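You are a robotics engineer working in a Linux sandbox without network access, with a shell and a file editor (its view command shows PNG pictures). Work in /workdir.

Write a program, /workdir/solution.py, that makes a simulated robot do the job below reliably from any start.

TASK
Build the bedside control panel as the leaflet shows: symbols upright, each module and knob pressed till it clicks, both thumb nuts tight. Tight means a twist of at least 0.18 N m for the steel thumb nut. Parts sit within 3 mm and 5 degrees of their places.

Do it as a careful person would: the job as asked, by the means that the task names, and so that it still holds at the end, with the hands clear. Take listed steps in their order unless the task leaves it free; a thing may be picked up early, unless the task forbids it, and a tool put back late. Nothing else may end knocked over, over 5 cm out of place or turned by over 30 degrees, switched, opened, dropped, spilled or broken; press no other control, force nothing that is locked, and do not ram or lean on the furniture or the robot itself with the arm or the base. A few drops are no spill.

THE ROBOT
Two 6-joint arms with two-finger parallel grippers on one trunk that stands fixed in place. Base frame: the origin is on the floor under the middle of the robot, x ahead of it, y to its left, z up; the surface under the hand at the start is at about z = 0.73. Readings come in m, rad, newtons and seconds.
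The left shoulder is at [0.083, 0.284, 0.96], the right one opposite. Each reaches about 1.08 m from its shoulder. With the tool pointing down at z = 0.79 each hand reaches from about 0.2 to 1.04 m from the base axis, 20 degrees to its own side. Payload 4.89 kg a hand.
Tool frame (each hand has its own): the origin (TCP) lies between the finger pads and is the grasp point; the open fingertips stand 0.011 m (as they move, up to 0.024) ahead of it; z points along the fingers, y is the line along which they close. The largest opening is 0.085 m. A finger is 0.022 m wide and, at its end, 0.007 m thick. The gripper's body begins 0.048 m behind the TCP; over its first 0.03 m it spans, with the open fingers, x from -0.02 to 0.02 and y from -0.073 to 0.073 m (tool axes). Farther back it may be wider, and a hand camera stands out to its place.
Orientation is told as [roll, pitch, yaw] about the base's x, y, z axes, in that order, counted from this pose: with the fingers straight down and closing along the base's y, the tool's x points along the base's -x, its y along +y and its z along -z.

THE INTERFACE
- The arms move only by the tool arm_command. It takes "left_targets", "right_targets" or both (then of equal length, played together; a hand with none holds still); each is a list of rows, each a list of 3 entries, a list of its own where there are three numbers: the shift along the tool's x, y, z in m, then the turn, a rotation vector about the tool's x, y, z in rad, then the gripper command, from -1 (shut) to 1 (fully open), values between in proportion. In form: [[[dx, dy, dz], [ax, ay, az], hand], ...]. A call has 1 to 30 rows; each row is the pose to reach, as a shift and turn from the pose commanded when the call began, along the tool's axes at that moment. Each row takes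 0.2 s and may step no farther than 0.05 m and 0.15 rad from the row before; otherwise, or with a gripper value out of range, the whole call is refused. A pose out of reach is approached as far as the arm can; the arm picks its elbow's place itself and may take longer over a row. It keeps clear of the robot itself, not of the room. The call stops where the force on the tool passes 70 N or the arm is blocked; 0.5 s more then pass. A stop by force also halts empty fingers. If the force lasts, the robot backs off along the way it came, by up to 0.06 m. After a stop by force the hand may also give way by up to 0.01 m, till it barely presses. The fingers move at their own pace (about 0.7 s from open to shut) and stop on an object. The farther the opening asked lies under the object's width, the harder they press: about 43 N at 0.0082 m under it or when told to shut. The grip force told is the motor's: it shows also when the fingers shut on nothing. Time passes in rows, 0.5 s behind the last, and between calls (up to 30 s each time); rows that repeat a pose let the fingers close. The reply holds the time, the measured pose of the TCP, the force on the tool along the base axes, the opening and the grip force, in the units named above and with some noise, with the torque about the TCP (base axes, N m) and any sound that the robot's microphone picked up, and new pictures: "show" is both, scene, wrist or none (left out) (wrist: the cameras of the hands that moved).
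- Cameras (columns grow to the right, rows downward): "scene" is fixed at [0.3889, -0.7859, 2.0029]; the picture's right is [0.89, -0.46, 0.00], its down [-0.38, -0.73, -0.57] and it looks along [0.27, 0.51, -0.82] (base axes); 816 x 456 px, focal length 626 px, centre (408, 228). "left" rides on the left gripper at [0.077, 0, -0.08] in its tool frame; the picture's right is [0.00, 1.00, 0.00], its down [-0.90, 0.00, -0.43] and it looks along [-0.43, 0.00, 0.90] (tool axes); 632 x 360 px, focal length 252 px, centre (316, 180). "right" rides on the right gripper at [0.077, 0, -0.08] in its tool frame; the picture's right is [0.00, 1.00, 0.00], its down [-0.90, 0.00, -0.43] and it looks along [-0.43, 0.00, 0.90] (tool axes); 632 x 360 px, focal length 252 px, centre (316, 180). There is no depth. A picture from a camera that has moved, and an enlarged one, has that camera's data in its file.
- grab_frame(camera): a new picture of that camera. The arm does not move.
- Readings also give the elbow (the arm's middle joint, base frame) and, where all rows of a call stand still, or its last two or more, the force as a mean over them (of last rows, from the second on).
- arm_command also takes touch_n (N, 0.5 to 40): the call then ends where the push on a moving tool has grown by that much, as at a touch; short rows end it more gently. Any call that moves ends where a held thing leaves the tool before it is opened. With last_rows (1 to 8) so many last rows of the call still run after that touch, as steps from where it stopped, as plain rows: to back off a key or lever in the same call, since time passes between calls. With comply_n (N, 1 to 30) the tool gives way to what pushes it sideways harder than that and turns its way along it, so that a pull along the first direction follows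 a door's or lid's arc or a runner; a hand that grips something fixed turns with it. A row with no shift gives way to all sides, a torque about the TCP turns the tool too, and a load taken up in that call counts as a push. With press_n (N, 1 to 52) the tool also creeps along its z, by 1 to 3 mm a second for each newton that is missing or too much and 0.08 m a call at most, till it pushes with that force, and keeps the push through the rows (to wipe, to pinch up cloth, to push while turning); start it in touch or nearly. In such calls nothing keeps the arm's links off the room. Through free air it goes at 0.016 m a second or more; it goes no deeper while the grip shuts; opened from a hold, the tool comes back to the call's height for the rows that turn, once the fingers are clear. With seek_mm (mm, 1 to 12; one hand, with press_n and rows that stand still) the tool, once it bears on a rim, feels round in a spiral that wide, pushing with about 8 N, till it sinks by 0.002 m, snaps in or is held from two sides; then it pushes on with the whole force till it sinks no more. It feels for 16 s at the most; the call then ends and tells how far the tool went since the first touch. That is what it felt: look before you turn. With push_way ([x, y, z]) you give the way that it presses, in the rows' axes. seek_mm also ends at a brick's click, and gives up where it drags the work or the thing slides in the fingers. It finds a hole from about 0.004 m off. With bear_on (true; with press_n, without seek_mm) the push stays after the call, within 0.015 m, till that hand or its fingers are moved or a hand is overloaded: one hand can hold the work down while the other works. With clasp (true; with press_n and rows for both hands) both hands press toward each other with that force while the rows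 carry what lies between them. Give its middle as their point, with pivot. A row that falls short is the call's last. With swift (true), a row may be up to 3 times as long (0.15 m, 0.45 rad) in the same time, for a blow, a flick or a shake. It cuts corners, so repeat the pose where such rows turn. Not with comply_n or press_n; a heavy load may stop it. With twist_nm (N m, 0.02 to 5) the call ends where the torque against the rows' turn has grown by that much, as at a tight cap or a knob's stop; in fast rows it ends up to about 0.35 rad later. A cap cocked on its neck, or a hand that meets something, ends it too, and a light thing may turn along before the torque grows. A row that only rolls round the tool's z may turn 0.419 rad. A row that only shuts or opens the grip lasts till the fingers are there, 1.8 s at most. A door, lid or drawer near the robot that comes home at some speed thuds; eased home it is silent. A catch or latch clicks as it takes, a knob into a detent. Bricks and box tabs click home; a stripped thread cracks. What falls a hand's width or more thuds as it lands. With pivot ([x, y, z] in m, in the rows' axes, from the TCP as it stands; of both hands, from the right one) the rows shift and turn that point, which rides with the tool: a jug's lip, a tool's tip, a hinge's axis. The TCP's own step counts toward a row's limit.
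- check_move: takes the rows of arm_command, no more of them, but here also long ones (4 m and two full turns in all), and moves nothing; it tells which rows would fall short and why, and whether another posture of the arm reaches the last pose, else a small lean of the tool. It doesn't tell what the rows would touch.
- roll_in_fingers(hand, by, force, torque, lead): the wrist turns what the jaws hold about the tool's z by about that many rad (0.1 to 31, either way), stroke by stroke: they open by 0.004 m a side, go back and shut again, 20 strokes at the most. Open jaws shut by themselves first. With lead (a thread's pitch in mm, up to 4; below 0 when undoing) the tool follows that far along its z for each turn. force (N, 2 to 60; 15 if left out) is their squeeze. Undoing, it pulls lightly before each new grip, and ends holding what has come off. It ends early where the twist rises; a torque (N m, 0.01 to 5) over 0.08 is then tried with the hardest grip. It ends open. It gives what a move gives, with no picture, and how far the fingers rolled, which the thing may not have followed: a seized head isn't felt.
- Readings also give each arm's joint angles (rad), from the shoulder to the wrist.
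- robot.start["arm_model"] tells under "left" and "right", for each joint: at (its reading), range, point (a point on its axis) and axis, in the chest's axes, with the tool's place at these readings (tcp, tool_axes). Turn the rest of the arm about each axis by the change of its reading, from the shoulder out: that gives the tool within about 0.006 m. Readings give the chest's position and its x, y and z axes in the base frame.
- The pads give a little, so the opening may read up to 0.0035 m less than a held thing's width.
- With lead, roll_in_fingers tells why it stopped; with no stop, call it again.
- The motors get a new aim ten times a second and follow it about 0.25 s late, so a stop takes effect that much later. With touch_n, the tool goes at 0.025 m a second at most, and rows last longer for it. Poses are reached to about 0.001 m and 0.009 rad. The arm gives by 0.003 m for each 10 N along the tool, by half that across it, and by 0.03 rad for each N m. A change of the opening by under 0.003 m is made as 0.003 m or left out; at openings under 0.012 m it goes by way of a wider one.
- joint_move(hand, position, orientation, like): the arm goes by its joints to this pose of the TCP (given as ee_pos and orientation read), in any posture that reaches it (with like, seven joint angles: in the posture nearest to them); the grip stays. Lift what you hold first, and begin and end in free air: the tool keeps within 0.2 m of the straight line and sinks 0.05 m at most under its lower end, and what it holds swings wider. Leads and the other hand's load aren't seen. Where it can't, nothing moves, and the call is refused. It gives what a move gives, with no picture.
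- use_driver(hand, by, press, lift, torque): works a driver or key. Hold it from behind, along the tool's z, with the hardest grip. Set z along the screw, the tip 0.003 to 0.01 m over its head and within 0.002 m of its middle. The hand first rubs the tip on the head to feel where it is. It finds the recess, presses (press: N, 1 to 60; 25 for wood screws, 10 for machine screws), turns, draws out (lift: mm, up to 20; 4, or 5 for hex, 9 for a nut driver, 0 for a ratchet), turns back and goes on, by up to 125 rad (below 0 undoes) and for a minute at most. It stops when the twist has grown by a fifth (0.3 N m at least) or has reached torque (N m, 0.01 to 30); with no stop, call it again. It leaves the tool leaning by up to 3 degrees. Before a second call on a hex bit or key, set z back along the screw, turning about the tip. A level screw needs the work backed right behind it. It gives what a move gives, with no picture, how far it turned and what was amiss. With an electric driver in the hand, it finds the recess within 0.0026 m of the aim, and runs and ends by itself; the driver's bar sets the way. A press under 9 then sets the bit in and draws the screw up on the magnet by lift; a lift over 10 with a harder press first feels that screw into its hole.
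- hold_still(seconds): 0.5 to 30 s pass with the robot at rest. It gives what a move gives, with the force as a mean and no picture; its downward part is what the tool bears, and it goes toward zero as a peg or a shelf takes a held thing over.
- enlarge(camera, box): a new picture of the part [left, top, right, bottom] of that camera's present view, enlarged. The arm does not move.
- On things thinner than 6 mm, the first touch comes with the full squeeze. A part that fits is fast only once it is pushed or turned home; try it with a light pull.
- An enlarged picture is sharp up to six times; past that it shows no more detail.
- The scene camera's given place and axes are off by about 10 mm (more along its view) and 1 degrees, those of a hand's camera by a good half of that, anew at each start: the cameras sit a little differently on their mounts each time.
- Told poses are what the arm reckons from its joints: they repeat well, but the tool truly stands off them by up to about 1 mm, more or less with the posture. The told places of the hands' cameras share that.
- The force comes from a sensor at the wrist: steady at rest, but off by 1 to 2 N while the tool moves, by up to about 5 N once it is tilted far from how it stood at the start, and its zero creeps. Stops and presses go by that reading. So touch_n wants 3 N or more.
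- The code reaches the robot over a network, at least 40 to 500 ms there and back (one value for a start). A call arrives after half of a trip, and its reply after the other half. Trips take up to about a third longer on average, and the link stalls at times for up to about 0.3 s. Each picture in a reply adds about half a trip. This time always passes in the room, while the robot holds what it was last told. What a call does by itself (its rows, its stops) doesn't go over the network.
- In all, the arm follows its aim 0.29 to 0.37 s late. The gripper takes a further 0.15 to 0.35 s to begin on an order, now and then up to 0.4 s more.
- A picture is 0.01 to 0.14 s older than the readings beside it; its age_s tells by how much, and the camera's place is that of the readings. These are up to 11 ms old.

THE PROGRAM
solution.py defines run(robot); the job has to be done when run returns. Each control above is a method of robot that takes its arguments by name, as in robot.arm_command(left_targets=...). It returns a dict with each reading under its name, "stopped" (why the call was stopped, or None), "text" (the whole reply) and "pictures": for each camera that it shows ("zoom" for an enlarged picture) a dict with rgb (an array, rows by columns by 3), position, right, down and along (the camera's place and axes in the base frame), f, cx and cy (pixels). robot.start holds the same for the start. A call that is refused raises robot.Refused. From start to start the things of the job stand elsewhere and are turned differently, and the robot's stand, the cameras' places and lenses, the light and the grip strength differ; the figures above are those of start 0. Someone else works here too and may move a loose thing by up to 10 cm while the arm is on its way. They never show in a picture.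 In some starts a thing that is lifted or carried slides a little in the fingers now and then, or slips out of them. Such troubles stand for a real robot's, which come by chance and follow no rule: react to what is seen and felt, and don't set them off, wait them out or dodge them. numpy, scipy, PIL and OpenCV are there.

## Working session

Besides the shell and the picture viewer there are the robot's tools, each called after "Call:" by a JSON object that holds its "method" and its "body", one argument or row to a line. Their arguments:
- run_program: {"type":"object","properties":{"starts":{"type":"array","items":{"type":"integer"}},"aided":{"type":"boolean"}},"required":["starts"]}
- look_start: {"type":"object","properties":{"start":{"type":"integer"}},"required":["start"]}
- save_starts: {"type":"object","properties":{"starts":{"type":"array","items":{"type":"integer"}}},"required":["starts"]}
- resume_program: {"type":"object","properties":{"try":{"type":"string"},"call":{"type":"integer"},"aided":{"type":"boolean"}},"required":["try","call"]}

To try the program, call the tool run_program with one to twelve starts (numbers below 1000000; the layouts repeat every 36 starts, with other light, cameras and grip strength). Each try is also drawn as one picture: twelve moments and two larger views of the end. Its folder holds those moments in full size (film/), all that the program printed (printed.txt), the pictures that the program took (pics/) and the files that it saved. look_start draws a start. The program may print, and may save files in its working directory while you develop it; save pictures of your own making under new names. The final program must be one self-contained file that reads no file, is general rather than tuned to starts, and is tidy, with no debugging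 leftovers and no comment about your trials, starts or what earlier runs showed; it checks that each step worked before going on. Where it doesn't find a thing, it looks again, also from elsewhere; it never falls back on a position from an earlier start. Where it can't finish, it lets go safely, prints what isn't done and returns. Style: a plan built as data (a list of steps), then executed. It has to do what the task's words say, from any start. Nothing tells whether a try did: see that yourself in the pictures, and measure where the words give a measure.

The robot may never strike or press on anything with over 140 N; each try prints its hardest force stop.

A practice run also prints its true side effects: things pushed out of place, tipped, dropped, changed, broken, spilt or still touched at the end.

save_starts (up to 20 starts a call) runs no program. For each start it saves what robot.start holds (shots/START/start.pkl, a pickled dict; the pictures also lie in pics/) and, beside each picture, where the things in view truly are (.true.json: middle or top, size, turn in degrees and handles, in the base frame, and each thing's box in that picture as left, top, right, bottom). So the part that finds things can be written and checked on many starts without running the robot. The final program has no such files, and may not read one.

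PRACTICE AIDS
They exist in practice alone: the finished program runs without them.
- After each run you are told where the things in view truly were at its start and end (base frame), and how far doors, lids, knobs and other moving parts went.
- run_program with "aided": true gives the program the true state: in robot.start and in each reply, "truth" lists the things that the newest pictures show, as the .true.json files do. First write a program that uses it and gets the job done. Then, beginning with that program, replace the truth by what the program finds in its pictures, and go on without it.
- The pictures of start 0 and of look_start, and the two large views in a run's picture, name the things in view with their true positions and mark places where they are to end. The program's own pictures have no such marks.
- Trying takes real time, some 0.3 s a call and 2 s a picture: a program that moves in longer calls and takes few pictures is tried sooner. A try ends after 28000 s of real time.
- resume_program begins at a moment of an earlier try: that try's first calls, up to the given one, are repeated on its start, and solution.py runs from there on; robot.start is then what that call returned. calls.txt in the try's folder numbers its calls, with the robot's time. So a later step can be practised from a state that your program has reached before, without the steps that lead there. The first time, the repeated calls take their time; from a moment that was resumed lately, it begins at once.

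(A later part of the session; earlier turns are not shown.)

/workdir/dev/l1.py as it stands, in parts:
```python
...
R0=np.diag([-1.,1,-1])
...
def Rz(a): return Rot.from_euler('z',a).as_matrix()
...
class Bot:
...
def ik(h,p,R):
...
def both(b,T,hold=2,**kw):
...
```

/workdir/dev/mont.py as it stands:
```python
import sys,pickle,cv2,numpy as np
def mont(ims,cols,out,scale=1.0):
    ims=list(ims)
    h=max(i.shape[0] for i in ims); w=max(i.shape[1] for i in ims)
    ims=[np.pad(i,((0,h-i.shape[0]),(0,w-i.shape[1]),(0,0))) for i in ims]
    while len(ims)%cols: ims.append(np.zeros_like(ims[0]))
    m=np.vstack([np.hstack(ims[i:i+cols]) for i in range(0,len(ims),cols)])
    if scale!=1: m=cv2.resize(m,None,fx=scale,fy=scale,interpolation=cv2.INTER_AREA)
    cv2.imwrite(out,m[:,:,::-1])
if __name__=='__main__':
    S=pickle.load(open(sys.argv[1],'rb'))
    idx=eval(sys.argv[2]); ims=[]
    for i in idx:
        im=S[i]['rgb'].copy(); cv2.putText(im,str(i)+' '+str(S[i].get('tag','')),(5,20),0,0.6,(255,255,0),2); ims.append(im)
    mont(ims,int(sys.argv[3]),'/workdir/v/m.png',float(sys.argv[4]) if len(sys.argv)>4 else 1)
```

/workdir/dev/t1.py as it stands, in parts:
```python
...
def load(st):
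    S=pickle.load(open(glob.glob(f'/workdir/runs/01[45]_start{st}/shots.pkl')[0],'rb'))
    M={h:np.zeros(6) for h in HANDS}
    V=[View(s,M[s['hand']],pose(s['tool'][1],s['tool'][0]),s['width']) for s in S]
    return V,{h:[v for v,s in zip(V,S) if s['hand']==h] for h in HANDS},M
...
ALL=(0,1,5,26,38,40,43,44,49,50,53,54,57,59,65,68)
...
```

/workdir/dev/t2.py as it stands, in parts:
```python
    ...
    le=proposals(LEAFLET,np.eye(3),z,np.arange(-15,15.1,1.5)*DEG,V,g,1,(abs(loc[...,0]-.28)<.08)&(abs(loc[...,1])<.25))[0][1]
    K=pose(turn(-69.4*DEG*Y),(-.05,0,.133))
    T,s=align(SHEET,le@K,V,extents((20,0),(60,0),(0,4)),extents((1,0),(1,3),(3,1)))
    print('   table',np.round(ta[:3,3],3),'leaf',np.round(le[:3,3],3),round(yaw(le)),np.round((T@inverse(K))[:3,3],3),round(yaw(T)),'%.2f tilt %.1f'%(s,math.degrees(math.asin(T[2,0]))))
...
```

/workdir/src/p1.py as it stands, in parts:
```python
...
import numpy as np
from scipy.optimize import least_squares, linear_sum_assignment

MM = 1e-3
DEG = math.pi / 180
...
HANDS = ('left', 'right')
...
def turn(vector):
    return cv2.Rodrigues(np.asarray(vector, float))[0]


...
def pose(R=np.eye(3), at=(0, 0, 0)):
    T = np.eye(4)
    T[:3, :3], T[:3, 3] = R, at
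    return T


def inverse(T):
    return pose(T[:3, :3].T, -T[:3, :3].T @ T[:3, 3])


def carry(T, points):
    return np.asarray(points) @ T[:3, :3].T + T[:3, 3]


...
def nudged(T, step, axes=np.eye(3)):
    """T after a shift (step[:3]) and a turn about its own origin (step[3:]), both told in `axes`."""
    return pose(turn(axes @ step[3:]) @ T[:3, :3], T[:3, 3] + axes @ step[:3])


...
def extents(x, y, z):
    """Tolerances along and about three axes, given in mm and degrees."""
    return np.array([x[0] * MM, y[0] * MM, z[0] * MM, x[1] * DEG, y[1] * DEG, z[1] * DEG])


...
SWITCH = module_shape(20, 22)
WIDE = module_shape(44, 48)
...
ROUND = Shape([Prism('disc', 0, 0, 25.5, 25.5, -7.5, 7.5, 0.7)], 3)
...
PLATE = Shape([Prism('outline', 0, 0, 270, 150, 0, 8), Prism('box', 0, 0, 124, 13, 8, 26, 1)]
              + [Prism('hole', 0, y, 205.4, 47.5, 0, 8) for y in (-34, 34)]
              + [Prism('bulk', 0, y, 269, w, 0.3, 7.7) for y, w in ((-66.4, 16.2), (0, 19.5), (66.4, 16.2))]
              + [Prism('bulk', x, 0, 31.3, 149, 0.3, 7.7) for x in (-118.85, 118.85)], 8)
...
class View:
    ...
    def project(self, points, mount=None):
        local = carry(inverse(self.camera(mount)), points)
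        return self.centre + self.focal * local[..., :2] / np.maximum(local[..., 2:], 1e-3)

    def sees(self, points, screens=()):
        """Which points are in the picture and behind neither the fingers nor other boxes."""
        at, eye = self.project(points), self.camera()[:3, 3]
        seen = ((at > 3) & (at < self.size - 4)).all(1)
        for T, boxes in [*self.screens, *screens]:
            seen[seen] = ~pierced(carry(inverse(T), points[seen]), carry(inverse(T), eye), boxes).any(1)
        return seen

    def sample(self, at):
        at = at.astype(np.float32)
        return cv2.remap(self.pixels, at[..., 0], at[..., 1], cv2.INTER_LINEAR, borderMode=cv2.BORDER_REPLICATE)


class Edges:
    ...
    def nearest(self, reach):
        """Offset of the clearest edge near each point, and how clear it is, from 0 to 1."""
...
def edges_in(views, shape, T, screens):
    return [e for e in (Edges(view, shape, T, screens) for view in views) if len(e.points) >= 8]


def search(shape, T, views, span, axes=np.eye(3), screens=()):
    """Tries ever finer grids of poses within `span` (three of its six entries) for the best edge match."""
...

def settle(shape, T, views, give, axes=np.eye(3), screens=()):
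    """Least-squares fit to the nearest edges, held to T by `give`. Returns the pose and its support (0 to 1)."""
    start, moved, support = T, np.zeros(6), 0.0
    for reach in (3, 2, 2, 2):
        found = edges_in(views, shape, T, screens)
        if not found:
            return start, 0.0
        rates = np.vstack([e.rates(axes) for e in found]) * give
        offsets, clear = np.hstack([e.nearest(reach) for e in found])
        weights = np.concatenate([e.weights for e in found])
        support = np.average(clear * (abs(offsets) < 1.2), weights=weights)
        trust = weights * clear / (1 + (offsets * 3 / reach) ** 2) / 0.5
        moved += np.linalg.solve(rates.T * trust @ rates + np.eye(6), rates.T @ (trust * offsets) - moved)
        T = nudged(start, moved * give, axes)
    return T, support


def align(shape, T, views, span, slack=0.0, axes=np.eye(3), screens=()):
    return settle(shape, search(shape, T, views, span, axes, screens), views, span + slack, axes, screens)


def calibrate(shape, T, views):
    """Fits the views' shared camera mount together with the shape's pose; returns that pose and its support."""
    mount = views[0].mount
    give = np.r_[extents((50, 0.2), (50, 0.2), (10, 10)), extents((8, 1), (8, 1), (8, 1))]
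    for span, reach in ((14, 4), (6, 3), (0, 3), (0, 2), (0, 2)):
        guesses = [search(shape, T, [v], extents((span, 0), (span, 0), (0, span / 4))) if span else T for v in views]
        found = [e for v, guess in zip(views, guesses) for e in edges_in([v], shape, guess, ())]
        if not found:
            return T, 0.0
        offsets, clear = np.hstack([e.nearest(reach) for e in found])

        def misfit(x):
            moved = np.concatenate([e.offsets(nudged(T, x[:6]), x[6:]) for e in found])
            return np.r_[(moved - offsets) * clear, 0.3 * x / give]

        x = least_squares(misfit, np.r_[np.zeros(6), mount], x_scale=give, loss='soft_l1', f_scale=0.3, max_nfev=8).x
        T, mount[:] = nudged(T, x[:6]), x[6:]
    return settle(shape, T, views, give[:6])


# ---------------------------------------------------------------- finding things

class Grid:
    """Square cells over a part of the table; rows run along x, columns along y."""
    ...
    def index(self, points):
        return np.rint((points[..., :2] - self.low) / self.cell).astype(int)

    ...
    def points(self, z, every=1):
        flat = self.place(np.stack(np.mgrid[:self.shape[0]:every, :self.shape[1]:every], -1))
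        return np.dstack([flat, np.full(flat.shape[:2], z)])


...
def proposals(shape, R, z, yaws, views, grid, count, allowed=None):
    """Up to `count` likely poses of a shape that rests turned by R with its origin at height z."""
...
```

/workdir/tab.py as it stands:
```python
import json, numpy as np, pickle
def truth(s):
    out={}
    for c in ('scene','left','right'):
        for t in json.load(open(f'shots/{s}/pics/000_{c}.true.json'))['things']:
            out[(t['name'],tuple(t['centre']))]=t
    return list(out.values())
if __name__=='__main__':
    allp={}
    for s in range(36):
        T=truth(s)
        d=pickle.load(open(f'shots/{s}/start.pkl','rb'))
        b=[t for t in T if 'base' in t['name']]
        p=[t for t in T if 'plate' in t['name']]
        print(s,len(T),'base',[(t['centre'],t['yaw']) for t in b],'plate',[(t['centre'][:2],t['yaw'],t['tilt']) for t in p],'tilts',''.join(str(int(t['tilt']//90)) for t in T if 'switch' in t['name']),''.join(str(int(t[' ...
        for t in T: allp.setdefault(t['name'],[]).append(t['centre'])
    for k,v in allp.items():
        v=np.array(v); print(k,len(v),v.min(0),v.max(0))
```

View /workdir/v/m.png

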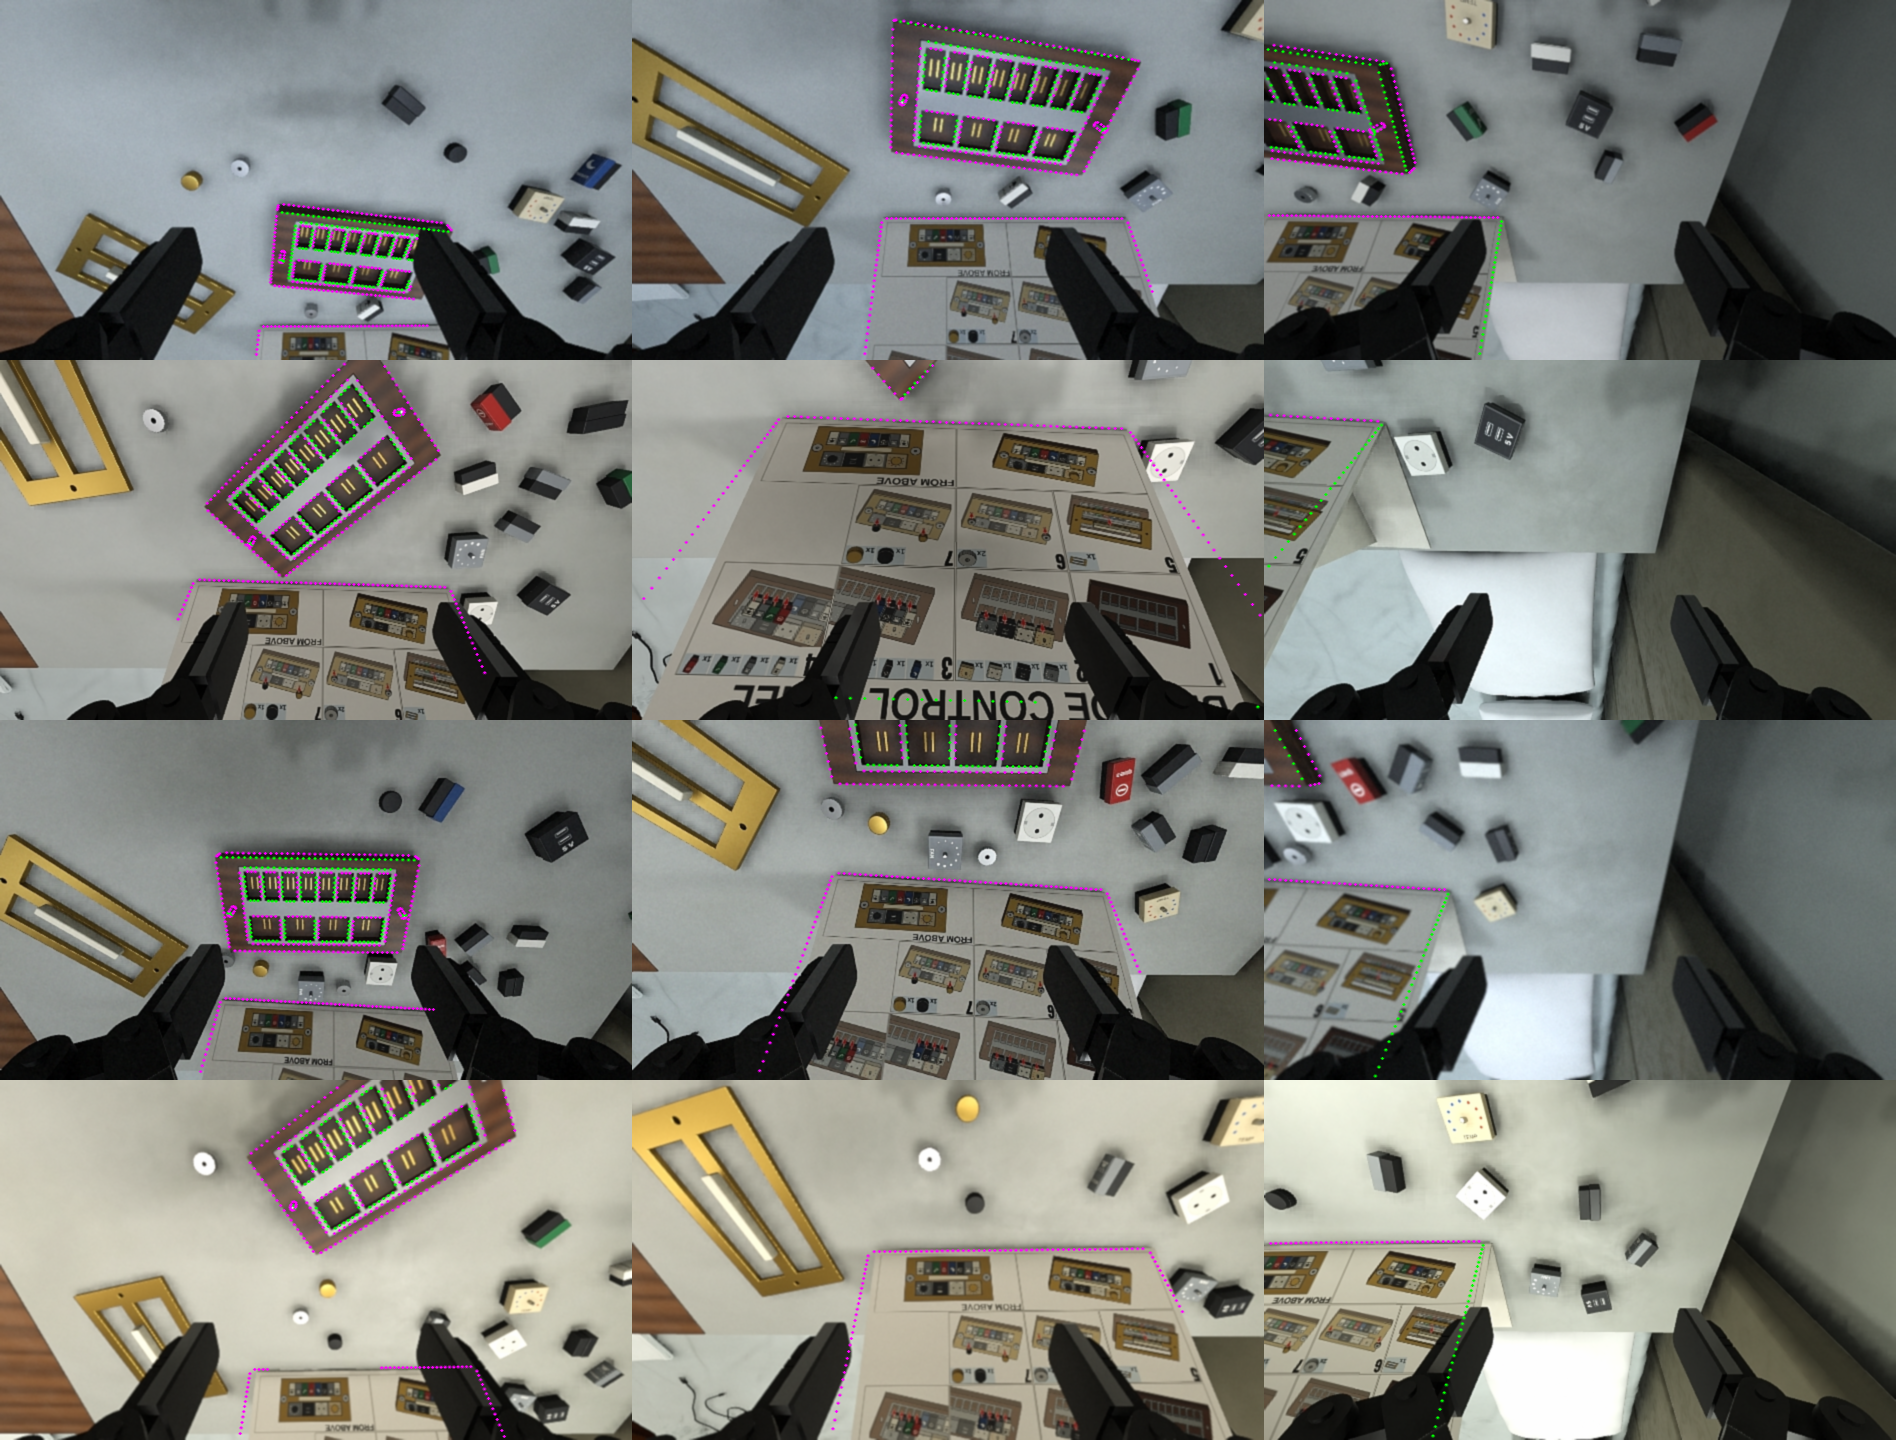

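```bash
cd /workdir; python3 - <<'EOF'
s=open('src/p1.py').read()
a=s.index('def settle('); b=s.index('def align(')
s=s[:a]+'''def robust_step(rates, offsets, weights, moved, spread):
    """The step that best removes the offsets, outliers aside, while keeping moved + step near zero."""
    step = np.zeros(len(moved))
    for _ in range(3):
        trust = 2 * weights / (1 + ((offsets - rates @ step) / spread) ** 2)
        step = np.linalg.solve(rates.T * trust @ rates + np.eye(len(moved)), rates.T @ (trust * offsets) - moved)
    return step


def settle(shape, T, views, give, axes=np.eye(3), screens=()):
    """Fits the pose to the nearest edges, held to T by `give`. Returns it and its support, from 0 to 1."""
    start, moved, support = T, np.zeros(6), 0.0
    for reach in (3, 2, 2):
        found = edges_in(views, shape, T, screens)
        if not found:
            return start, 0.0
        offsets, clear = np.hstack([e.nearest(reach) for e in found])
        weights = np.concatenate([e.weights for e in found])
        support = np.average(clear * (abs(offsets) < 1.2), weights=weights)
        moved += robust_step(np.vstack([e.rates(axes) for e in found]) * give, offsets, weights * clear, moved, reach / 3)
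        T = nudged(start, moved * give, axes)
    return T, support


'''+s[b:]
a=s.index('def calibrate('); b=s.index('# ---------------------------------------------------------------- finding')
s=s[:a]+'''def calibrate(shape, T, views):
    """Fits the views' shared camera mount together with the shape's pose; returns that pose and its support."""
    mount = views[0].mount
    give = np.r_[extents((50, 0.02), (50, 0.02), (5, 10)), extents((3, 0.3), (3, 0.3), (3, 0.3))]
    for span, spread in ((16, 8), (8, 3), (4, 1), (0, 0.7), (0, 0.5)):
        guesses = [search(shape, T, [v], extents((span, 0), (span, 0), (0, span / 4))) if span else T for v in views]
        found = [e for v, guess in zip(views, guesses) for e in edges_in([v], shape, guess, ())]
        if not found:
            return T, 0.0
        offsets, clear = np.hstack([e.nearest(2) for e in found])

        def model(x):
            return np.concatenate([e.offsets(nudged(T, x[:6]), mount + x[6:]) for e in found])

        now = model(np.zeros(12))
        rates = np.column_stack([model(x) - now for x in np.diag(give) / 1000]) * 1000
        step = give * robust_step(rates, offsets - now, clear, np.r_[np.zeros(6), mount] / give, spread)
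        T, mount[:] = nudged(T, step[:6]), mount + step[6:]
    return settle(shape, T, views, give[:6])


'''+s[b:]
s=s.replace('from scipy.optimize import least_squares, linear_sum_assignment','from scipy.optimize import linear_sum_assignment')
open('src/p1.py','w').write(s)
t=open('dev/t2.py').read()
t=t.replace("284,420","297,420").replace("K=pose(turn(-69.4*DEG*Y),(-.05,0,.133))","K=pose(turn(-63.6*DEG*Y),(-.034,0,.133))").replace("extents((1,0),(1,3),(3,1))","extents((1,0),(1,1),(1,1))")
open('dev/t2.py','w').write(t)
EOF
python3 dev/t2.py | cut -c1-120 | grep -v right
cat > dev/t3.py <<'EOF'
from t1 import *
C=pickle.load(open('dev/cal.pkl','rb'))
def setup(st):
    V,H,M=load(st); B,told,MM_,ta,Ts=C[st]
    for v,t in zip(V,told): v.told=t
    for h in HANDS: M[h][:]=MM_[h]
    return V,B,ta,Ts
def tru(st):
    return [t for t in truth(st%36) if 'base' not in t['name'] and 'plate' not in t['name']]
if __name__=='__main__':
  R={}
  for st in ALL:
    V,B,ta,Ts=setup(st); z=B[2,3]; t=time.time()
    g=Grid((0.25,-0.7),(1.15,0.4),2.5*MM)
    ok=(abs(carry(inverse(B),g.points(z))[...,:2])>[.15,.09]).any(2)
    P=proposals(PLATE,np.eye(3),z,np.arange(0,180,2)*DEG,V,g,1,ok)[0][1]; P,ps=align(PLATE,P,V,extents((5,0),(5,0),(0,2)))
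    g=Grid(ta[:2,3]-[.4,.575],ta[:2,3]+[.4,.575],1.5*MM); pts=g.points(z)
    ok=np.ones(g.shape,bool)
    for T,half in ((B,(.14,.08)),(P,(.14,.08)),(Ts@inverse(pose(turn(-63.6*DEG*Y),(0,0,.133))),(.1,.22))): ok&=(abs(carry(inverse(T),pts)[...,:2])>half).any(2)
    cand=[]
    for name,sh,Rr,h,yaws,n in (('lying',SWITCH,turn(-90*DEG*Y),11,18,20),('up',SWITCH,np.eye(3),14,18,12),('wide',WIDE,np.eye(3),14,18,8),('round',ROUND,np.eye(3),7.5,1,10)):
        for s,T in proposals(sh,Rr,z+h*MM,np.arange(yaws)*10*DEG,V,g,n,ok):
            near=sorted([v for v in V if v.sees(T[None,:3,3])[0]],key=lambda v:np.linalg.norm(v.told[:3,3]-T[:3,3]))[:4]
            T2,sup=align(sh,T,near,extents((3,0),(3,0),(0,8)))
            cand.append((sup,s,name,sh,T2,near))
    cand.sort(key=lambda c:-c[0]); keep=[]
    for c in cand:
        d=[np.linalg.norm(c[4][:2,3]-k[4][:2,3]) for k in keep]
        if not d or min(d)>.032: keep.append(c+([],))
        else: keep[int(np.argmin(d))][-1].append(c)
    print(st,'%.1fs plate %.2f'%(time.time()-t,ps))
    tr=tru(st); off=B[:2,3]-[x['centre'][:2] for x in truth(st%36) if 'base' in x['name']][0]
    L=[]
    for c in keep[:18]:
        d=[np.linalg.norm(c[4][:2,3]-off-x['centre'][:2]) for x in tr]; i=int(np.argmin(d))
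        nm=tr[i]['name'].split()[0][:4]+tr[i]['name'].split()[-1][0] if d[i]<.012 else '?'
        alt=[a for a in c[-1] if a[2]!=c[2]]
        L.append('%s:%s %.2f/%.2f(%.2f)'%(nm,c[2][0],c[0],c[1],alt[0][0] if alt else 0))
        R.setdefault(st,[]).append((c[2],c[4],tr[i] if d[i]<.012 else None,c[0]))
    print('  '+' '.join(L))
  pickle.dump(R,open('dev/det.pkl','wb'))
EOF
python3 dev/t3.py
```

```text
0 left [ 0.6739 -0.0757  0.7278] -112.8 0.97 [-0.  -3.7  0.7 -6.3  1.2 -1.1] 0.5
   table [ 0.808 -0.068  0.726] leaf [ 1.1   -0.112  0.726] 0 [ 1.105 -0.113  0.726] 0 0.91 tilt 60.1
1 left [0.866  0.0015 0.7246] -97.8 0.96 [ 0.   1.9  5.7  5.9 -1.9 -7.1] 0.5
   table [0.856 0.032 0.725] leaf [1.152 0.032 0.725] 0 [1.157 0.031 0.724] 0 0.88 tilt 60.2
5 left [ 0.8666 -0.0281  0.7275] -172.2 0.96 [ 0.4 -4.5 10.4 -9.2 11.3  8.5] 0.5
   table [ 0.86  -0.02   0.726] leaf [ 1.148 -0.02   0.726] 2 [ 1.153 -0.029  0.727] 1 0.89 tilt 61.4
26 left [ 0.7227 -0.0762  0.728 ] 179.2 0.97 [ 0.1  1.  -6.  -4.1  2.6  2.2] 0.4
   table [ 0.856 -0.02   0.728] leaf [ 1.156 -0.016  0.728] 2 [ 1.157 -0.019  0.728] 0 0.93 tilt 60.4
38 left [ 0.604  -0.0023  0.7289] 7.6 0.97 [ 0.   0.  -0.  -6.6 -7.9 -3. ] 0.4
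   table [ 0.76  -0.06   0.718] leaf [ 1.064 -0.072  0.718] 2 [ 1.07  -0.07   0.718] 1 0.73 tilt 62.9
40 left [ 0.5722 -0.1031  0.7207] -166.0 0.97 [ 0.   0.  -0.1  0.3  2.3  3.6] 0.3
   table [ 0.708 -0.068  0.736] leaf [ 0.988 -0.036  0.736] 0 [ 0.991 -0.036  0.733] 0 0.87 tilt 61.1
43 left [ 0.6592 -0.0956  0.7243] 126.2 0.92 [ 0.   1.  -0.6  4.8 17.4  6.3] 0.4
   table [ 0.812 -0.064  0.725] leaf [ 1.108 -0.06   0.725] -2 [ 1.111 -0.065  0.723] -1 0.83 tilt 61.0
44 left [0.6205 0.0158 0.7312] 3.1 0.96 [ 0.1 -0.9  1.5 -2.8 -1.7  1.4] 0.4
   table [ 0.804 -0.072  0.732] leaf [ 1.096 -0.068  0.732] 0 [ 1.109 -0.072  0.731] 0 0.82 tilt 64.5
49 left [ 0.6321 -0.0783  0.7273] -48.9 0.97 [  0.1  -2.6   1.3 -17.7   5.9 -10.9] 0.4
   table [ 0.608 -0.056  0.726] leaf [ 0.896 -0.06   0.726] -2 [ 0.905 -0.063  0.726] -1 0.69 tilt 63.5
50 left [ 0.5327 -0.0257  0.7316] 173.4 0.96 [ 0.  -0.  -0.1  1.3  1.1  3.3] 0.3
   table [ 0.612 -0.072  0.719] leaf [ 0.908 -0.076  0.719] 0 [ 0.913 -0.083  0.72 ] 0 0.66 tilt 63.0
53 left [ 0.7279 -0.0678  0.7247] -89.9 0.92 [-0.1 -7.   3.8 -1.2  2.  -4.1] 0.4
   table [ 0.76  -0.068  0.724] leaf [ 1.048 -0.04   0.724] -3 [ 1.048 -0.04   0.72 ] -3 0.86 tilt 60.5
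54 left [ 0.5672 -0.0843  0.7277] -90.4 0.96 [-0.1  0.  -0.1  6.9  7.9  9.2] 0.4
   table [ 0.604 -0.072  0.73 ] leaf [ 0.896 -0.088  0.73 ] -2 [ 0.907 -0.094  0.729] 0 0.66 tilt 63.7
57 left [ 0.5234 -0.0772  0.7346] 3.5 0.52 [  0.   -0.    0.2  -1.6 -38.7  18.6] 0.3
   table [ 0.636 -0.06   0.736] leaf [ 0.9   -0.06   0.736] -2 [ 0.91  -0.054  0.736] 0 0.60 tilt 63.5
59 left [0.6812 0.0144 0.7296] 95.6 0.98 [ 0.1  3.6 -4.8 -9.9 11.2 -1.4] 0.4
   table [0.716 0.032 0.729] leaf [1.012 0.012 0.729] -2 [1.016 0.011 0.727] -1 0.79 tilt 61.4
65 left [0.5705 0.0059 0.7272] -56.7 0.98 [ 0.   0.1 -0.2 -3.1  2.2 -5.3] 0.4
   table [0.76  0.032 0.738] leaf [1.048 0.032 0.738] 2 [1.057 0.034 0.736] 1 0.84 tilt 63.2
68 left [ 0.798  -0.0749  0.746 ] -3.1 0.42 [  0.2   4.5  -9.8 -43.6  65.6 -14.9] 0.4
   table [ 0.76  -0.064  0.727] leaf [ 1.044 -0.132  0.727] 3 [ 1.047 -0.135  0.728] 2 0.62 tilt 63.2
0 6.3s plate 0.94
  fank:r 0.98/0.73(0.00) sockm:w 0.96/0.91(0.00) therm:w 0.95/0.82(0.00) nighs:l 0.94/0.78(0.00) therk:r 0.93/0.80(0.00) reads:l 0.92/0.77(0.64) ?:r 0.91/0.75(0.00) maids:l 0.90/0.67(0.00) ceils:l 0.88/0.67(0.43) charm:w 0.87/0.69(0.47) fanm:w 0.87/0.59(0.00) reads:l 0.87/0.78(0.51) masts:l 0.86/0.55(0.52) privs:l 0.86/0.76(0.51) ?:r 0.85/0.64(0.00) ceils:l 0.84/0.65(0.00) ?:u 0.60/0.48(0.00) ?:u 0.44/0.47(0.00)
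1 6.3s plate 0.94
  therk:r 0.97/0.78(0.00) fank:r 0.97/0.72(0.00) nighs:l 0.93/0.74(0.49) ?:r 0.92/0.72(0.00) sockm:w 0.92/0.86(0.00) reads:l 0.91/0.81(0.46) therm:w 0.88/0.80(0.00) reads:l 0.85/0.79(0.58) masts:l 0.85/0.56(0.35) maids:l 0.85/0.65(0.00) charm:w 0.84/0.68(0.00) ceils:l 0.83/0.74(0.33) privs:l 0.82/0.68(0.41) ?:r 0.82/0.57(0.00) ceils:l 0.81/0.62(0.48) fanm:w 0.79/0.48(0.00) ?:u 0.62/0.46(0.00) ?:r 0.42/0.28(0.00)
5 6.4s plate 0.89
  fank:r 0.97/0.73(0.00) maids:l 0.93/0.74(0.45) reads:l 0.93/0.81(0.60) ?:r 0.91/0.71(0.00) therk:r 0.90/0.78(0.00) privs:l 0.90/0.73(0.60) therm:w 0.90/0.83(0.00) sockm:w 0.89/0.86(0.00) reads:l 0.87/0.79(0.53) nighs:l 0.86/0.73(0.00) ?:r 0.86/0.69(0.00) masts:l 0.82/0.53(0.34) ceils:l 0.82/0.73(0.39) fanm:w 0.81/0.52(0.00) charm:w 0.80/0.71(0.46) ?:u 0.54/0.46(0.00) ?:u 0.40/0.48(0.00) ?:u 0.28/0.47(0.00)
26 6.5s plate 0.94
  fank:r 0.99/0.73(0.00) therk:r 0.98/0.79(0.00) therm:w 0.96/0.83(0.00) ceils:l 0.95/0.71(0.50) ?:r 0.94/0.79(0.00) sockm:w 0.94/0.89(0.00) privs:l 0.94/0.79(0.53) reads:l 0.92/0.86(0.00) nighs:l 0.91/0.71(0.00) masts:l 0.90/0.59(0.42) charm:w 0.90/0.82(0.49) ceils:l 0.90/0.76(0.00) maids:l 0.89/0.74(0.50) ?:r 0.89/0.76(0.00) fanm:w 0.89/0.63(0.00) reads:l 0.84/0.78(0.51) ?:u 0.64/0.48(0.00) ?:u 0.50/0.48(0.44)
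38 6.6s plate 0.88
  fank:r 0.98/0.73(0.00) therk:r 0.94/0.80(0.00) privs:l 0.92/0.76(0.48) therm:w 0.92/0.76(0.00) maids:l 0.91/0.74(0.00) charm:w 0.91/0.81(0.00) reads:l 0.89/0.79(0.50) ceils:l 0.88/0.68(0.42) ?:r 0.87/0.71(0.00) reads:l 0.85/0.74(0.36) fanm:w 0.84/0.60(0.00) sockm:w 0.84/0.83(0.75) ?:r 0.83/0.62(0.00) nighs:l 0.83/0.74(0.34) ceils:l 0.81/0.63(0.51) masts:l 0.79/0.52(0.42) ?:w 0.42/0.48(0.36) ?:r 0.29/0.27(0.27)
40 6.4s plate 0.90
  therm:w 0.93/0.74(0.00) reads:l 0.93/0.83(0.00) maids:l 0.90/0.75(0.47) ceils:l 0.87/0.77(0.00) sockm:w 0.87/0.88(0.00) charm:w 0.86/0.74(0.00) masts:l 0.86/0.58(0.42) reads:l 0.84/0.79(0.00) therk:r 0.83/0.78(0.00) ?:r 0.82/0.74(0.00) ceils:l 0.81/0.60(0.50) fank:r 0.80/0.73(0.00) ?:r 0.79/0.77(0.00) privs:l 0.78/0.67(0.00) fanm:w 0.76/0.56(0.00) nighs:l 0.73/0.69(0.44) ?:u 0.52/0.56(0.00) ?:r 0.36/0.31(0.31)
43 6.4s plate 0.94
  fank:r 0.97/0.72(0.00) therk:r 0.97/0.83(0.00) ?:r 0.90/0.83(0.00) maids:l 0.90/0.71(0.46) therm:w 0.89/0.79(0.57) privs:l 0.88/0.69(0.49) nighs:l 0.86/0.70(0.43) charm:w 0.84/0.75(0.00) reads:l 0.84/0.78(0.39) reads:l 0.83/0.81(0.49) sockm:w 0.82/0.85(0.00) ?:r 0.82/0.66(0.00) masts:l 0.80/0.54(0.40) ceils:l 0.80/0.68(0.00) ceils:l 0.77/0.63(0.47) fanm:w 0.76/0.58(0.00) ?:r 0.54/0.30(0.00) ?:u 0.39/0.48(0.00)
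44 6.7s plate 0.89
  fank:r 0.98/0.71(0.00) sockm:w 0.94/0.85(0.00) nighs:l 0.94/0.77(0.42) therk:r 0.93/0.79(0.00) maids:l 0.93/0.75(0.00) therm:w 0.92/0.84(0.00) ceils:l 0.92/0.73(0.48) reads:l 0.91/0.84(0.00) privs:l 0.87/0.75(0.59) ?:r 0.87/0.78(0.00) charm:w 0.86/0.69(0.00) ceils:l 0.84/0.67(0.39) masts:l 0.84/0.61(0.00) ?:r 0.83/0.64(0.00) reads:l 0.81/0.81(0.39) fanm:w 0.80/0.49(0.00) ?:r 0.49/0.32(0.00) ?:u 0.32/0.48(0.00)
49 6.1s plate 0.95
  fank:r 0.96/0.74(0.00) therk:r 0.96/0.81(0.00) therm:w 0.96/0.79(0.00) privs:l 0.95/0.80(0.38) reads:l 0.91/0.86(0.44) reads:l 0.91/0.81(0.51) ceils:l 0.89/0.56(0.48) fanm:w 0.89/0.57(0.53) ?:r 0.89/0.84(0.00) ceils:l 0.88/0.69(0.36) ?:r 0.87/0.81(0.00) charm:w 0.87/0.74(0.00) nighs:l 0.85/0.77(0.53) masts:l 0.84/0.57(0.42) sockm:w 0.82/0.82(0.00) maids:l 0.81/0.67(0.39) ?:u 0.48/0.52(0.00) ?:u 0.38/0.53(0.00)
50 5.9s plate 0.86
  fank:r 0.96/0.68(0.00) therk:r 0.94/0.84(0.00) maids:l 0.92/0.76(0.57) nighs:l 0.91/0.77(0.51) ceils:l 0.90/0.68(0.40) reads:l 0.89/0.73(0.50) sockm:w 0.88/0.86(0.00) ceils:l 0.87/0.58(0.49) therm:w 0.87/0.78(0.00) charm:w 0.82/0.71(0.00) privs:l 0.82/0.73(0.44) ?:r 0.81/0.74(0.00) reads:l 0.81/0.81(0.46) masts:l 0.80/0.52(0.37) ?:r 0.80/0.72(0.00) fanm:w 0.70/0.57(0.00) ?:u 0.34/0.46(0.00) ?:u 0.15/0.46(0.00)
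53 6.4s plate 0.94
  fank:r 0.97/0.73(0.00) therk:r 0.94/0.80(0.00) therm:w 0.89/0.78(0.52) sockm:w 0.88/0.89(0.48) maids:l 0.87/0.66(0.47) ?:r 0.86/0.69(0.00) nighs:l 0.85/0.69(0.40) ceils:l 0.84/0.63(0.42) fanm:w 0.83/0.54(0.43) charm:w 0.79/0.72(0.00) reads:l 0.77/0.75(0.42) ?:r 0.74/0.68(0.00) reads:l 0.73/0.75(0.39) ceils:l 0.71/0.62(0.39) masts:l 0.71/0.50(0.39) ?:w 0.57/0.44(0.51) ?:u 0.43/0.48(0.00) ?:w 0.39/0.47(0.00)
54 6.0s plate 0.93
  fank:r 0.97/0.74(0.00) therk:r 0.95/0.79(0.00) therm:w 0.94/0.76(0.00) privs:l 0.94/0.77(0.47) ceils:l 0.92/0.70(0.46) ceils:l 0.90/0.66(0.48) maids:l 0.88/0.69(0.43) charm:w 0.87/0.77(0.00) sockm:w 0.87/0.89(0.00) ?:r 0.87/0.63(0.00) reads:l 0.86/0.76(0.47) reads:l 0.86/0.79(0.00) ?:r 0.85/0.80(0.00) masts:l 0.84/0.48(0.46) fanm:w 0.83/0.56(0.00) nighs:l 0.83/0.71(0.53) ?:u 0.31/0.46(0.00) ?:u 0.26/0.53(0.00)
57 6.0s plate 0.87
  therk:r 0.94/0.69(0.00) ?:r 0.84/0.75(0.00) fank:r 0.81/0.65(0.00) fanm:w 0.69/0.44(0.48) ?:r 0.69/0.53(0.00) privs:l 0.67/0.61(0.38) therm:w 0.65/0.44(0.43) charm:w 0.58/0.52(0.00) sockm:w 0.57/0.44(0.00) ceils:l 0.54/0.43(0.43) reads:u 0.52/0.55(0.49) ?:l 0.52/0.49(0.40) nighs:l 0.52/0.46(0.40) ?:l 0.52/0.40(0.48) ?:r 0.51/0.27(0.00) maids:l 0.50/0.39(0.39) reads:l 0.50/0.52(0.44) ?:u 0.19/0.44(0.00)
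59 6.1s plate 0.92
  fank:r 0.96/0.74(0.00) therk:r 0.95/0.81(0.00) therm:w 0.94/0.81(0.82) privs:l 0.94/0.81(0.35) maids:l 0.93/0.78(0.48) reads:l 0.93/0.79(0.43) nighs:l 0.93/0.73(0.56) ?:r 0.92/0.80(0.00) sockm:w 0.90/0.86(0.00) reads:l 0.90/0.79(0.49) ceils:l 0.90/0.69(0.00) charm:w 0.89/0.78(0.00) masts:l 0.87/0.64(0.51) ?:r 0.86/0.67(0.00) ceils:l 0.86/0.66(0.50) fanm:w 0.80/0.57(0.00) ?:u 0.38/0.53(0.00) ?:w 0.30/0.45(0.14)
65 6.3s plate 0.91
  fank:r 0.98/0.72(0.00) therm:w 0.96/0.80(0.00) nighs:l 0.95/0.75(0.48) reads:l 0.93/0.86(0.64) ceils:l 0.93/0.80(0.54) sockm:w 0.93/0.88(0.00) ceils:l 0.93/0.76(0.00) ?:r 0.91/0.77(0.00) therk:r 0.90/0.81(0.00) charm:w 0.88/0.80(0.49) ?:r 0.88/0.77(0.00) reads:l 0.87/0.82(0.00) fanm:w 0.87/0.56(0.00) maids:l 0.87/0.80(0.00) masts:l 0.85/0.66(0.00) privs:l 0.83/0.73(0.52) ?:u 0.56/0.50(0.00) ?:u 0.48/0.52(0.00)
68 6.3s plate 0.84
  fank:r 0.98/0.67(0.00) therk:r 0.96/0.70(0.00) ?:r 0.70/0.66(0.00) reads:l 0.61/0.39(0.00) ?:r 0.60/0.62(0.00) sockm:w 0.59/0.37(0.39) nighs:l 0.53/0.48(0.00) ?:l 0.52/0.34(0.42) charm:r 0.51/0.22(0.48) ?:w 0.48/0.34(0.00) ?:l 0.46/0.31(0.00) ?:w 0.45/0.40(0.35) privs:l 0.44/0.31(0.00) ceils:l 0.38/0.33(0.00) ?:u 0.36/0.40(0.35) ?:r 0.33/0.23(0.29) ?:l 0.31/0.31(0.00) ?:u 0.26/0.39(0.00)
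```

```bash
cd /workdir; cat > dev/t4.py <<'EOF'
from t3 import *
R=pickle.load(open('dev/det.pkl','rb'))
rows={}; ims=[]
for st in ALL:
    if st in (57,68): continue
    V,B,ta,Ts=setup(st)
    for name,T,t,sup in R[st]:
        if t is None and not (name=='round' and sup>.7): continue
        nm=t['name'] if t else 'nut'
        near=sorted([v for v in V if v.sees(T[None,:3,3])[0]],key=lambda v:np.linalg.norm(v.told[:3,3]-T[:3,3]))[:4]
        if name=='lying':
            if (T[:3,2]@turn(t['yaw']*DEG*Z)@X)>0: T=T@pose(turn(np.pi*X))
            cap=np.array([[11,y,z] for y in np.linspace(-16,16,7) for z in (4.5,7,9.5)])*MM; body=cap*[10/11,1,-1]
        elif name=='round':
            cap=np.array([[8.5*np.cos(a),8.5*np.sin(a),7.5] for a in np.arange(20)*np.pi/10])*MM; body=cap*[.1,.1,1]
        else:
            cap=np.array([[x,y,14] for x in np.linspace(-18,18,7) for y in np.linspace(-18,18,7)])*MM; body=cap
        ring=np.array([[T[0,3]+r*np.cos(a),T[1,3]+r*np.sin(a),B[2,3]] for a in np.arange(24)*np.pi/12 for r in (.045,.06,.08)])
        L=[]
        for v in near:
            f=lambda P:v.sample(v.project(P[v.sees(P)])[None])[0]
            tb=f(ring); tb=tb[abs(tb.sum(1)/np.percentile(tb.sum(1),65)-1)<.12].mean(0)
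            L.append([np.log(np.median(f(carry(T,P)),0)/tb) if v.sees(carry(T,P)).any() else [np.nan]*3 for P in (cap,body)])
        rows.setdefault(nm,[]).append(np.array(L))
for k,v in sorted(rows.items()):
    med=np.array([np.nanmedian(a,0) for a in v]); al=np.concatenate(v)
    def f(a):
        l=a.mean(-1); c=a-l[:,None]; return 'L %.2f±%.2f [%.2f %.2f] chroma %s ±%s'%(np.nanmean(l),np.nanstd(l),np.nanmin(l),np.nanmax(l),np.round(np.nanmean(c,0),2),np.round(np.nanstd(c,0),2))
    print('%-20s'%k,len(v),f(med[:,0]),'| single %.2f..%.2f'%(np.nanmin(al[:,0].mean(1)),np.nanmax(al[:,0].mean(1))))
    if 'switch' in k or 'knob' in k or 'nut' in k: d=(med[:,0]-med[:,1]).mean(1); print('      body',f(med[:,1])[:28],'diff %.2f [%.2f %.2f]'%(d.mean(),d.min(),d.max()))
EOF
python3 dev/t4.py
```

```text
ceiling light switch 27 L -0.11±0.05 [-0.21 -0.01] chroma [-0.03 -0.01  0.04] ±[0. 0. 0.] | single -0.33..0.10
      body L -1.03±0.11 [-1.36 -0.87] c diff 0.92 [0.84 1.15]
charger module       14 L -1.01±0.06 [-1.14 -0.91] chroma [-0.03 -0.02  0.04] ±[0.01 0.01 0.01] | single -1.43..-0.79
fan speed knob       14 L -1.08±0.06 [-1.21 -0.93] chroma [-0.01 -0.01  0.03] ±[0.01 0.   0.01] | single -1.29..-0.90
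      body L -1.08±0.07 [-1.22 -0.92] c diff -0.00 [-0.02 0.04]
fan speed module     14 L -0.09±0.02 [-0.12 -0.04] chroma [-0.03 -0.01  0.04] ±[0. 0. 0.] | single -0.26..-0.01
maid call switch     14 L -0.63±0.08 [-0.80 -0.53] chroma [-0.27  0.29 -0.02] ±[0.04 0.04 0.01] | single -0.88..-0.18
      body L -1.11±0.09 [-1.31 -0.99] c diff 0.48 [0.44 0.56]
master switch        14 L -0.89±0.17 [-1.23 -0.62] chroma [-0.02 -0.02  0.04] ±[0.01 0.   0.01] | single -1.49..-0.37
      body L -1.02±0.10 [-1.21 -0.87] c diff 0.13 [-0.02 0.29]
night light switch   14 L -0.55±0.08 [-0.71 -0.42] chroma [-0.32 -0.05  0.37] ±[0.05 0.01 0.05] | single -0.80..-0.08
      body L -1.07±0.09 [-1.23 -0.92] c diff 0.52 [0.48 0.61]
nut                  28 L 0.07±0.12 [-0.29 0.30] chroma [-0.01 -0.01  0.02] ±[0.01 0.   0.01] | single -0.56..0.63
      body L -1.08±0.38 [-2.02 -0.32] c diff 1.15 [0.42 2.07]
privacy switch       13 L -0.65±0.14 [-0.91 -0.49] chroma [ 0.64 -0.31 -0.33] ±[0.1  0.04 0.06] | single -0.99..-0.15
      body L -1.10±0.15 [-1.43 -0.83] c diff 0.45 [0.28 0.55]
reading lamp switch  28 L 0.35±0.04 [0.25 0.42] chroma [ 0.01 -0.01 -0.01] ±[0.01 0.01 0.01] | single 0.20..0.52
      body L -1.05±0.12 [-1.39 -0.87] c diff 1.40 [1.18 1.70]
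socket module        14 L 0.31±0.03 [0.26 0.38] chroma [ 0.01 -0.01 -0.01] ±[0.01 0.   0.01] | single 0.21..0.41
thermostat knob      14 L -0.19±0.08 [-0.35 -0.11] chroma [ 0.33  0.15 -0.48] ±[0.03 0.01 0.03] | single -0.84..0.26
      body L -0.20±0.08 [-0.35 -0.12] c diff 0.01 [-0.05 0.06]
thermostat module    14 L 0.18±0.02 [0.15 0.21] chroma [ 0.09  0.02 -0.11] ±[0.01 0.   0.01] | single -0.07..0.22
```

```bash
cd /workdir; cat dev/l1.py > solution.py; cat >> solution.py <<'EOF'
def run(robot):
    b=Bot(robot); rng=np.random.default_rng(0); out=[]
    both(b,{'left':([0.6,0.33,0.95],R0),'right':([0.45,-0.45,1.0],R0)})
    h='left'; p0,Ra=b.pose(h)
    n=0
    while n<330:
        p=np.array([rng.uniform(.33,1.1),rng.uniform(-.2,.5),0.76]); lean=rng.choice([0,.5,.8,.95]); az=rng.uniform(0,6.283); yaw=rng.uniform(-3.0,3.0)
        L=np.array([np.cos(az),np.sin(az),0])*lean
        if lean: 
            L=np.array([-np.sin(yaw),np.cos(yaw),0])*lean*rng.choice([-1,1])
        R=Rot.from_rotvec(L).as_matrix()@Rz(yaw)@R0; s=ik(h,p,R)
        if s is None or abs(s[0][6])>3.0: continue
        if lean==0 and s[1]<0.78 and abs(s[0][6])<2.7 and s[1]>.35: continue
        rows=[];q=[]
        for f in (.25,.5,.75,1):
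            Rf=Rot.from_rotvec(L*f).as_matrix()@Rz(yaw*f)@R0
            rows.append([(Ra.T@((p-p0)*f)).tolist(),Rot.from_matrix(Ra.T@Rf).as_rotvec().tolist(),1.])
            q.append(ik(h,p0+(p-p0)*f,Rf))
        if any(a is None for a in q) or abs(np.diff([a[0][6] for a in q])).max()>2: continue
        try: t=robot.check_move(left_targets=rows)['text']
        except Exception as e: t='REF '+str(e)
        out.append((p,lean,yaw,s,t)); n+=1
    pickle.dump(out,open('chk.pkl','wb'))
    print(robot.start['arm_model']['left'])
EOF
```

```text
(no output)
```

Call:
{"method": "run_program", "body": {
  "starts": [65]
}}

```text
start 65: the program ran to its end; ended at 124 s after 331 calls; force stops 0; side effects: none; picture: runs/016_start65/film.png
truly, at the start (base frame, m): bedside panel base middle [0.571, 0.004, 0.752], turned -57.0 degrees; face plate middle [0.903, -0.344, 0.743], turned -166.0 degrees; reading lamp switch middle [0.739, 0.405, 0.741], turned 22.0 degrees; ceiling light switch middle [0.843, 0.131, 0.741], turned 77.0 degrees; master switch middle [0.88, 0.39, 0.741], turned -86.0 degrees; night light switch middle [0.712, 0.513, 0.741], turned 77.0 degrees; privacy switch middle [0.622, 0.5, 0.741], turned -86.0 degrees; maid call switch middle [0.673, 0.246, 0.741], turned -130.0 degrees; ceiling light switch middle [0.957, 0.472, 0.741], turned 60.0 degrees; reading lamp switch middle [0.604, 0.391, 0.741], turned -32.0 degrees; thermostat module middle [0.781, 0.252, 0.748], turned 96.0 degrees; thermostat knob middle [0.772, -0.05, 0.738], turned -113.0 degrees; socket module middle [0.868, 0.25, 0.744], turned -48.0 degrees; charger module middle [1.051, 0.407, 0.744], turned 15.0 degrees; fan speed module middle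 [1.014, 0.321, 0.748], turned -100.0 degrees; fan speed knob middle [0.881, -0.034, 0.738], turned 162.0 degrees
truly, at the end (base frame, m): bedside panel base middle [0.571, 0.004, 0.752], turned -57.0 degrees; face plate middle [0.903, -0.344, 0.743], turned -166.0 degrees; reading lamp switch middle [0.739, 0.405, 0.741], turned 22.0 degrees; ceiling light switch middle [0.843, 0.131, 0.741], turned 77.0 degrees; master switch middle [0.88, 0.39, 0.741], turned -86.0 degrees; night light switch middle [0.712, 0.513, 0.741], turned 77.0 degrees; privacy switch middle [0.622, 0.5, 0.741], turned -86.0 degrees; maid call switch middle [0.673, 0.246, 0.741], turned -130.0 degrees; ceiling light switch middle [0.957, 0.472, 0.741], turned 60.0 degrees; reading lamp switch middle [0.604, 0.391, 0.741], turned -32.0 degrees; thermostat module middle [0.781, 0.252, 0.748], turned 96.0 degrees; thermostat knob middle [0.772, -0.05, 0.738], turned -113.0 degrees; socket module middle [0.868, 0.25, 0.744], turned -48.0 degrees; charger module middle [1.051, 0.407, 0.744], turned 15.0 degrees; fan speed module middle [1.014, 0.321, 0.748], turned -100.0 degrees; fan speed knob middle [0.881, -0.034, 0.738], turned 162.0 degrees
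{'at': [-0.36006, -0.07906, 0.0, 1.95425, 1.87553, 1.57062, -0.36006], 'range': [[-2.96706, 2.96706], [-1.65806, 1.95477], [0.0, 0.0], [0.03491, 2.86234], [-1.15192, 4.76475], [-2.96706, 2.96706], [-3.05433, 3.05433]], 'point': [[0.06, 0.42, 0.0], [0.1086, 0.2909, 0.0], [0.1086, 0.2909, 0.0], [0.0311, 0.4016, 0.4237], [0.3811, 0.5334, 0.3062], [0.4258, 0.4146, 0.3062], [0.5194, 0.4498, 0.2062]], 'axis': [[0.0, 0.0, -1.0], [-0.3524, 0.9358, 0.0], [0.0, 0.0, 0.0], [-0.3524, 0.9358, 0.0], [0.3524, -0.9358, 0.0], [0.9358, 0.3524, 0.0002], [-0.0002, 0.0, 1.0]], 'slides': [False, False, False, False, False, False, False], 'tcp': [0.5195, 0.4498, 0.0641], 'tool_axes': [[-1.0, 0.0, -0.0002], [0.0, 1.0, 0.0], [0.0002, 0.0, -1.0]]}
```

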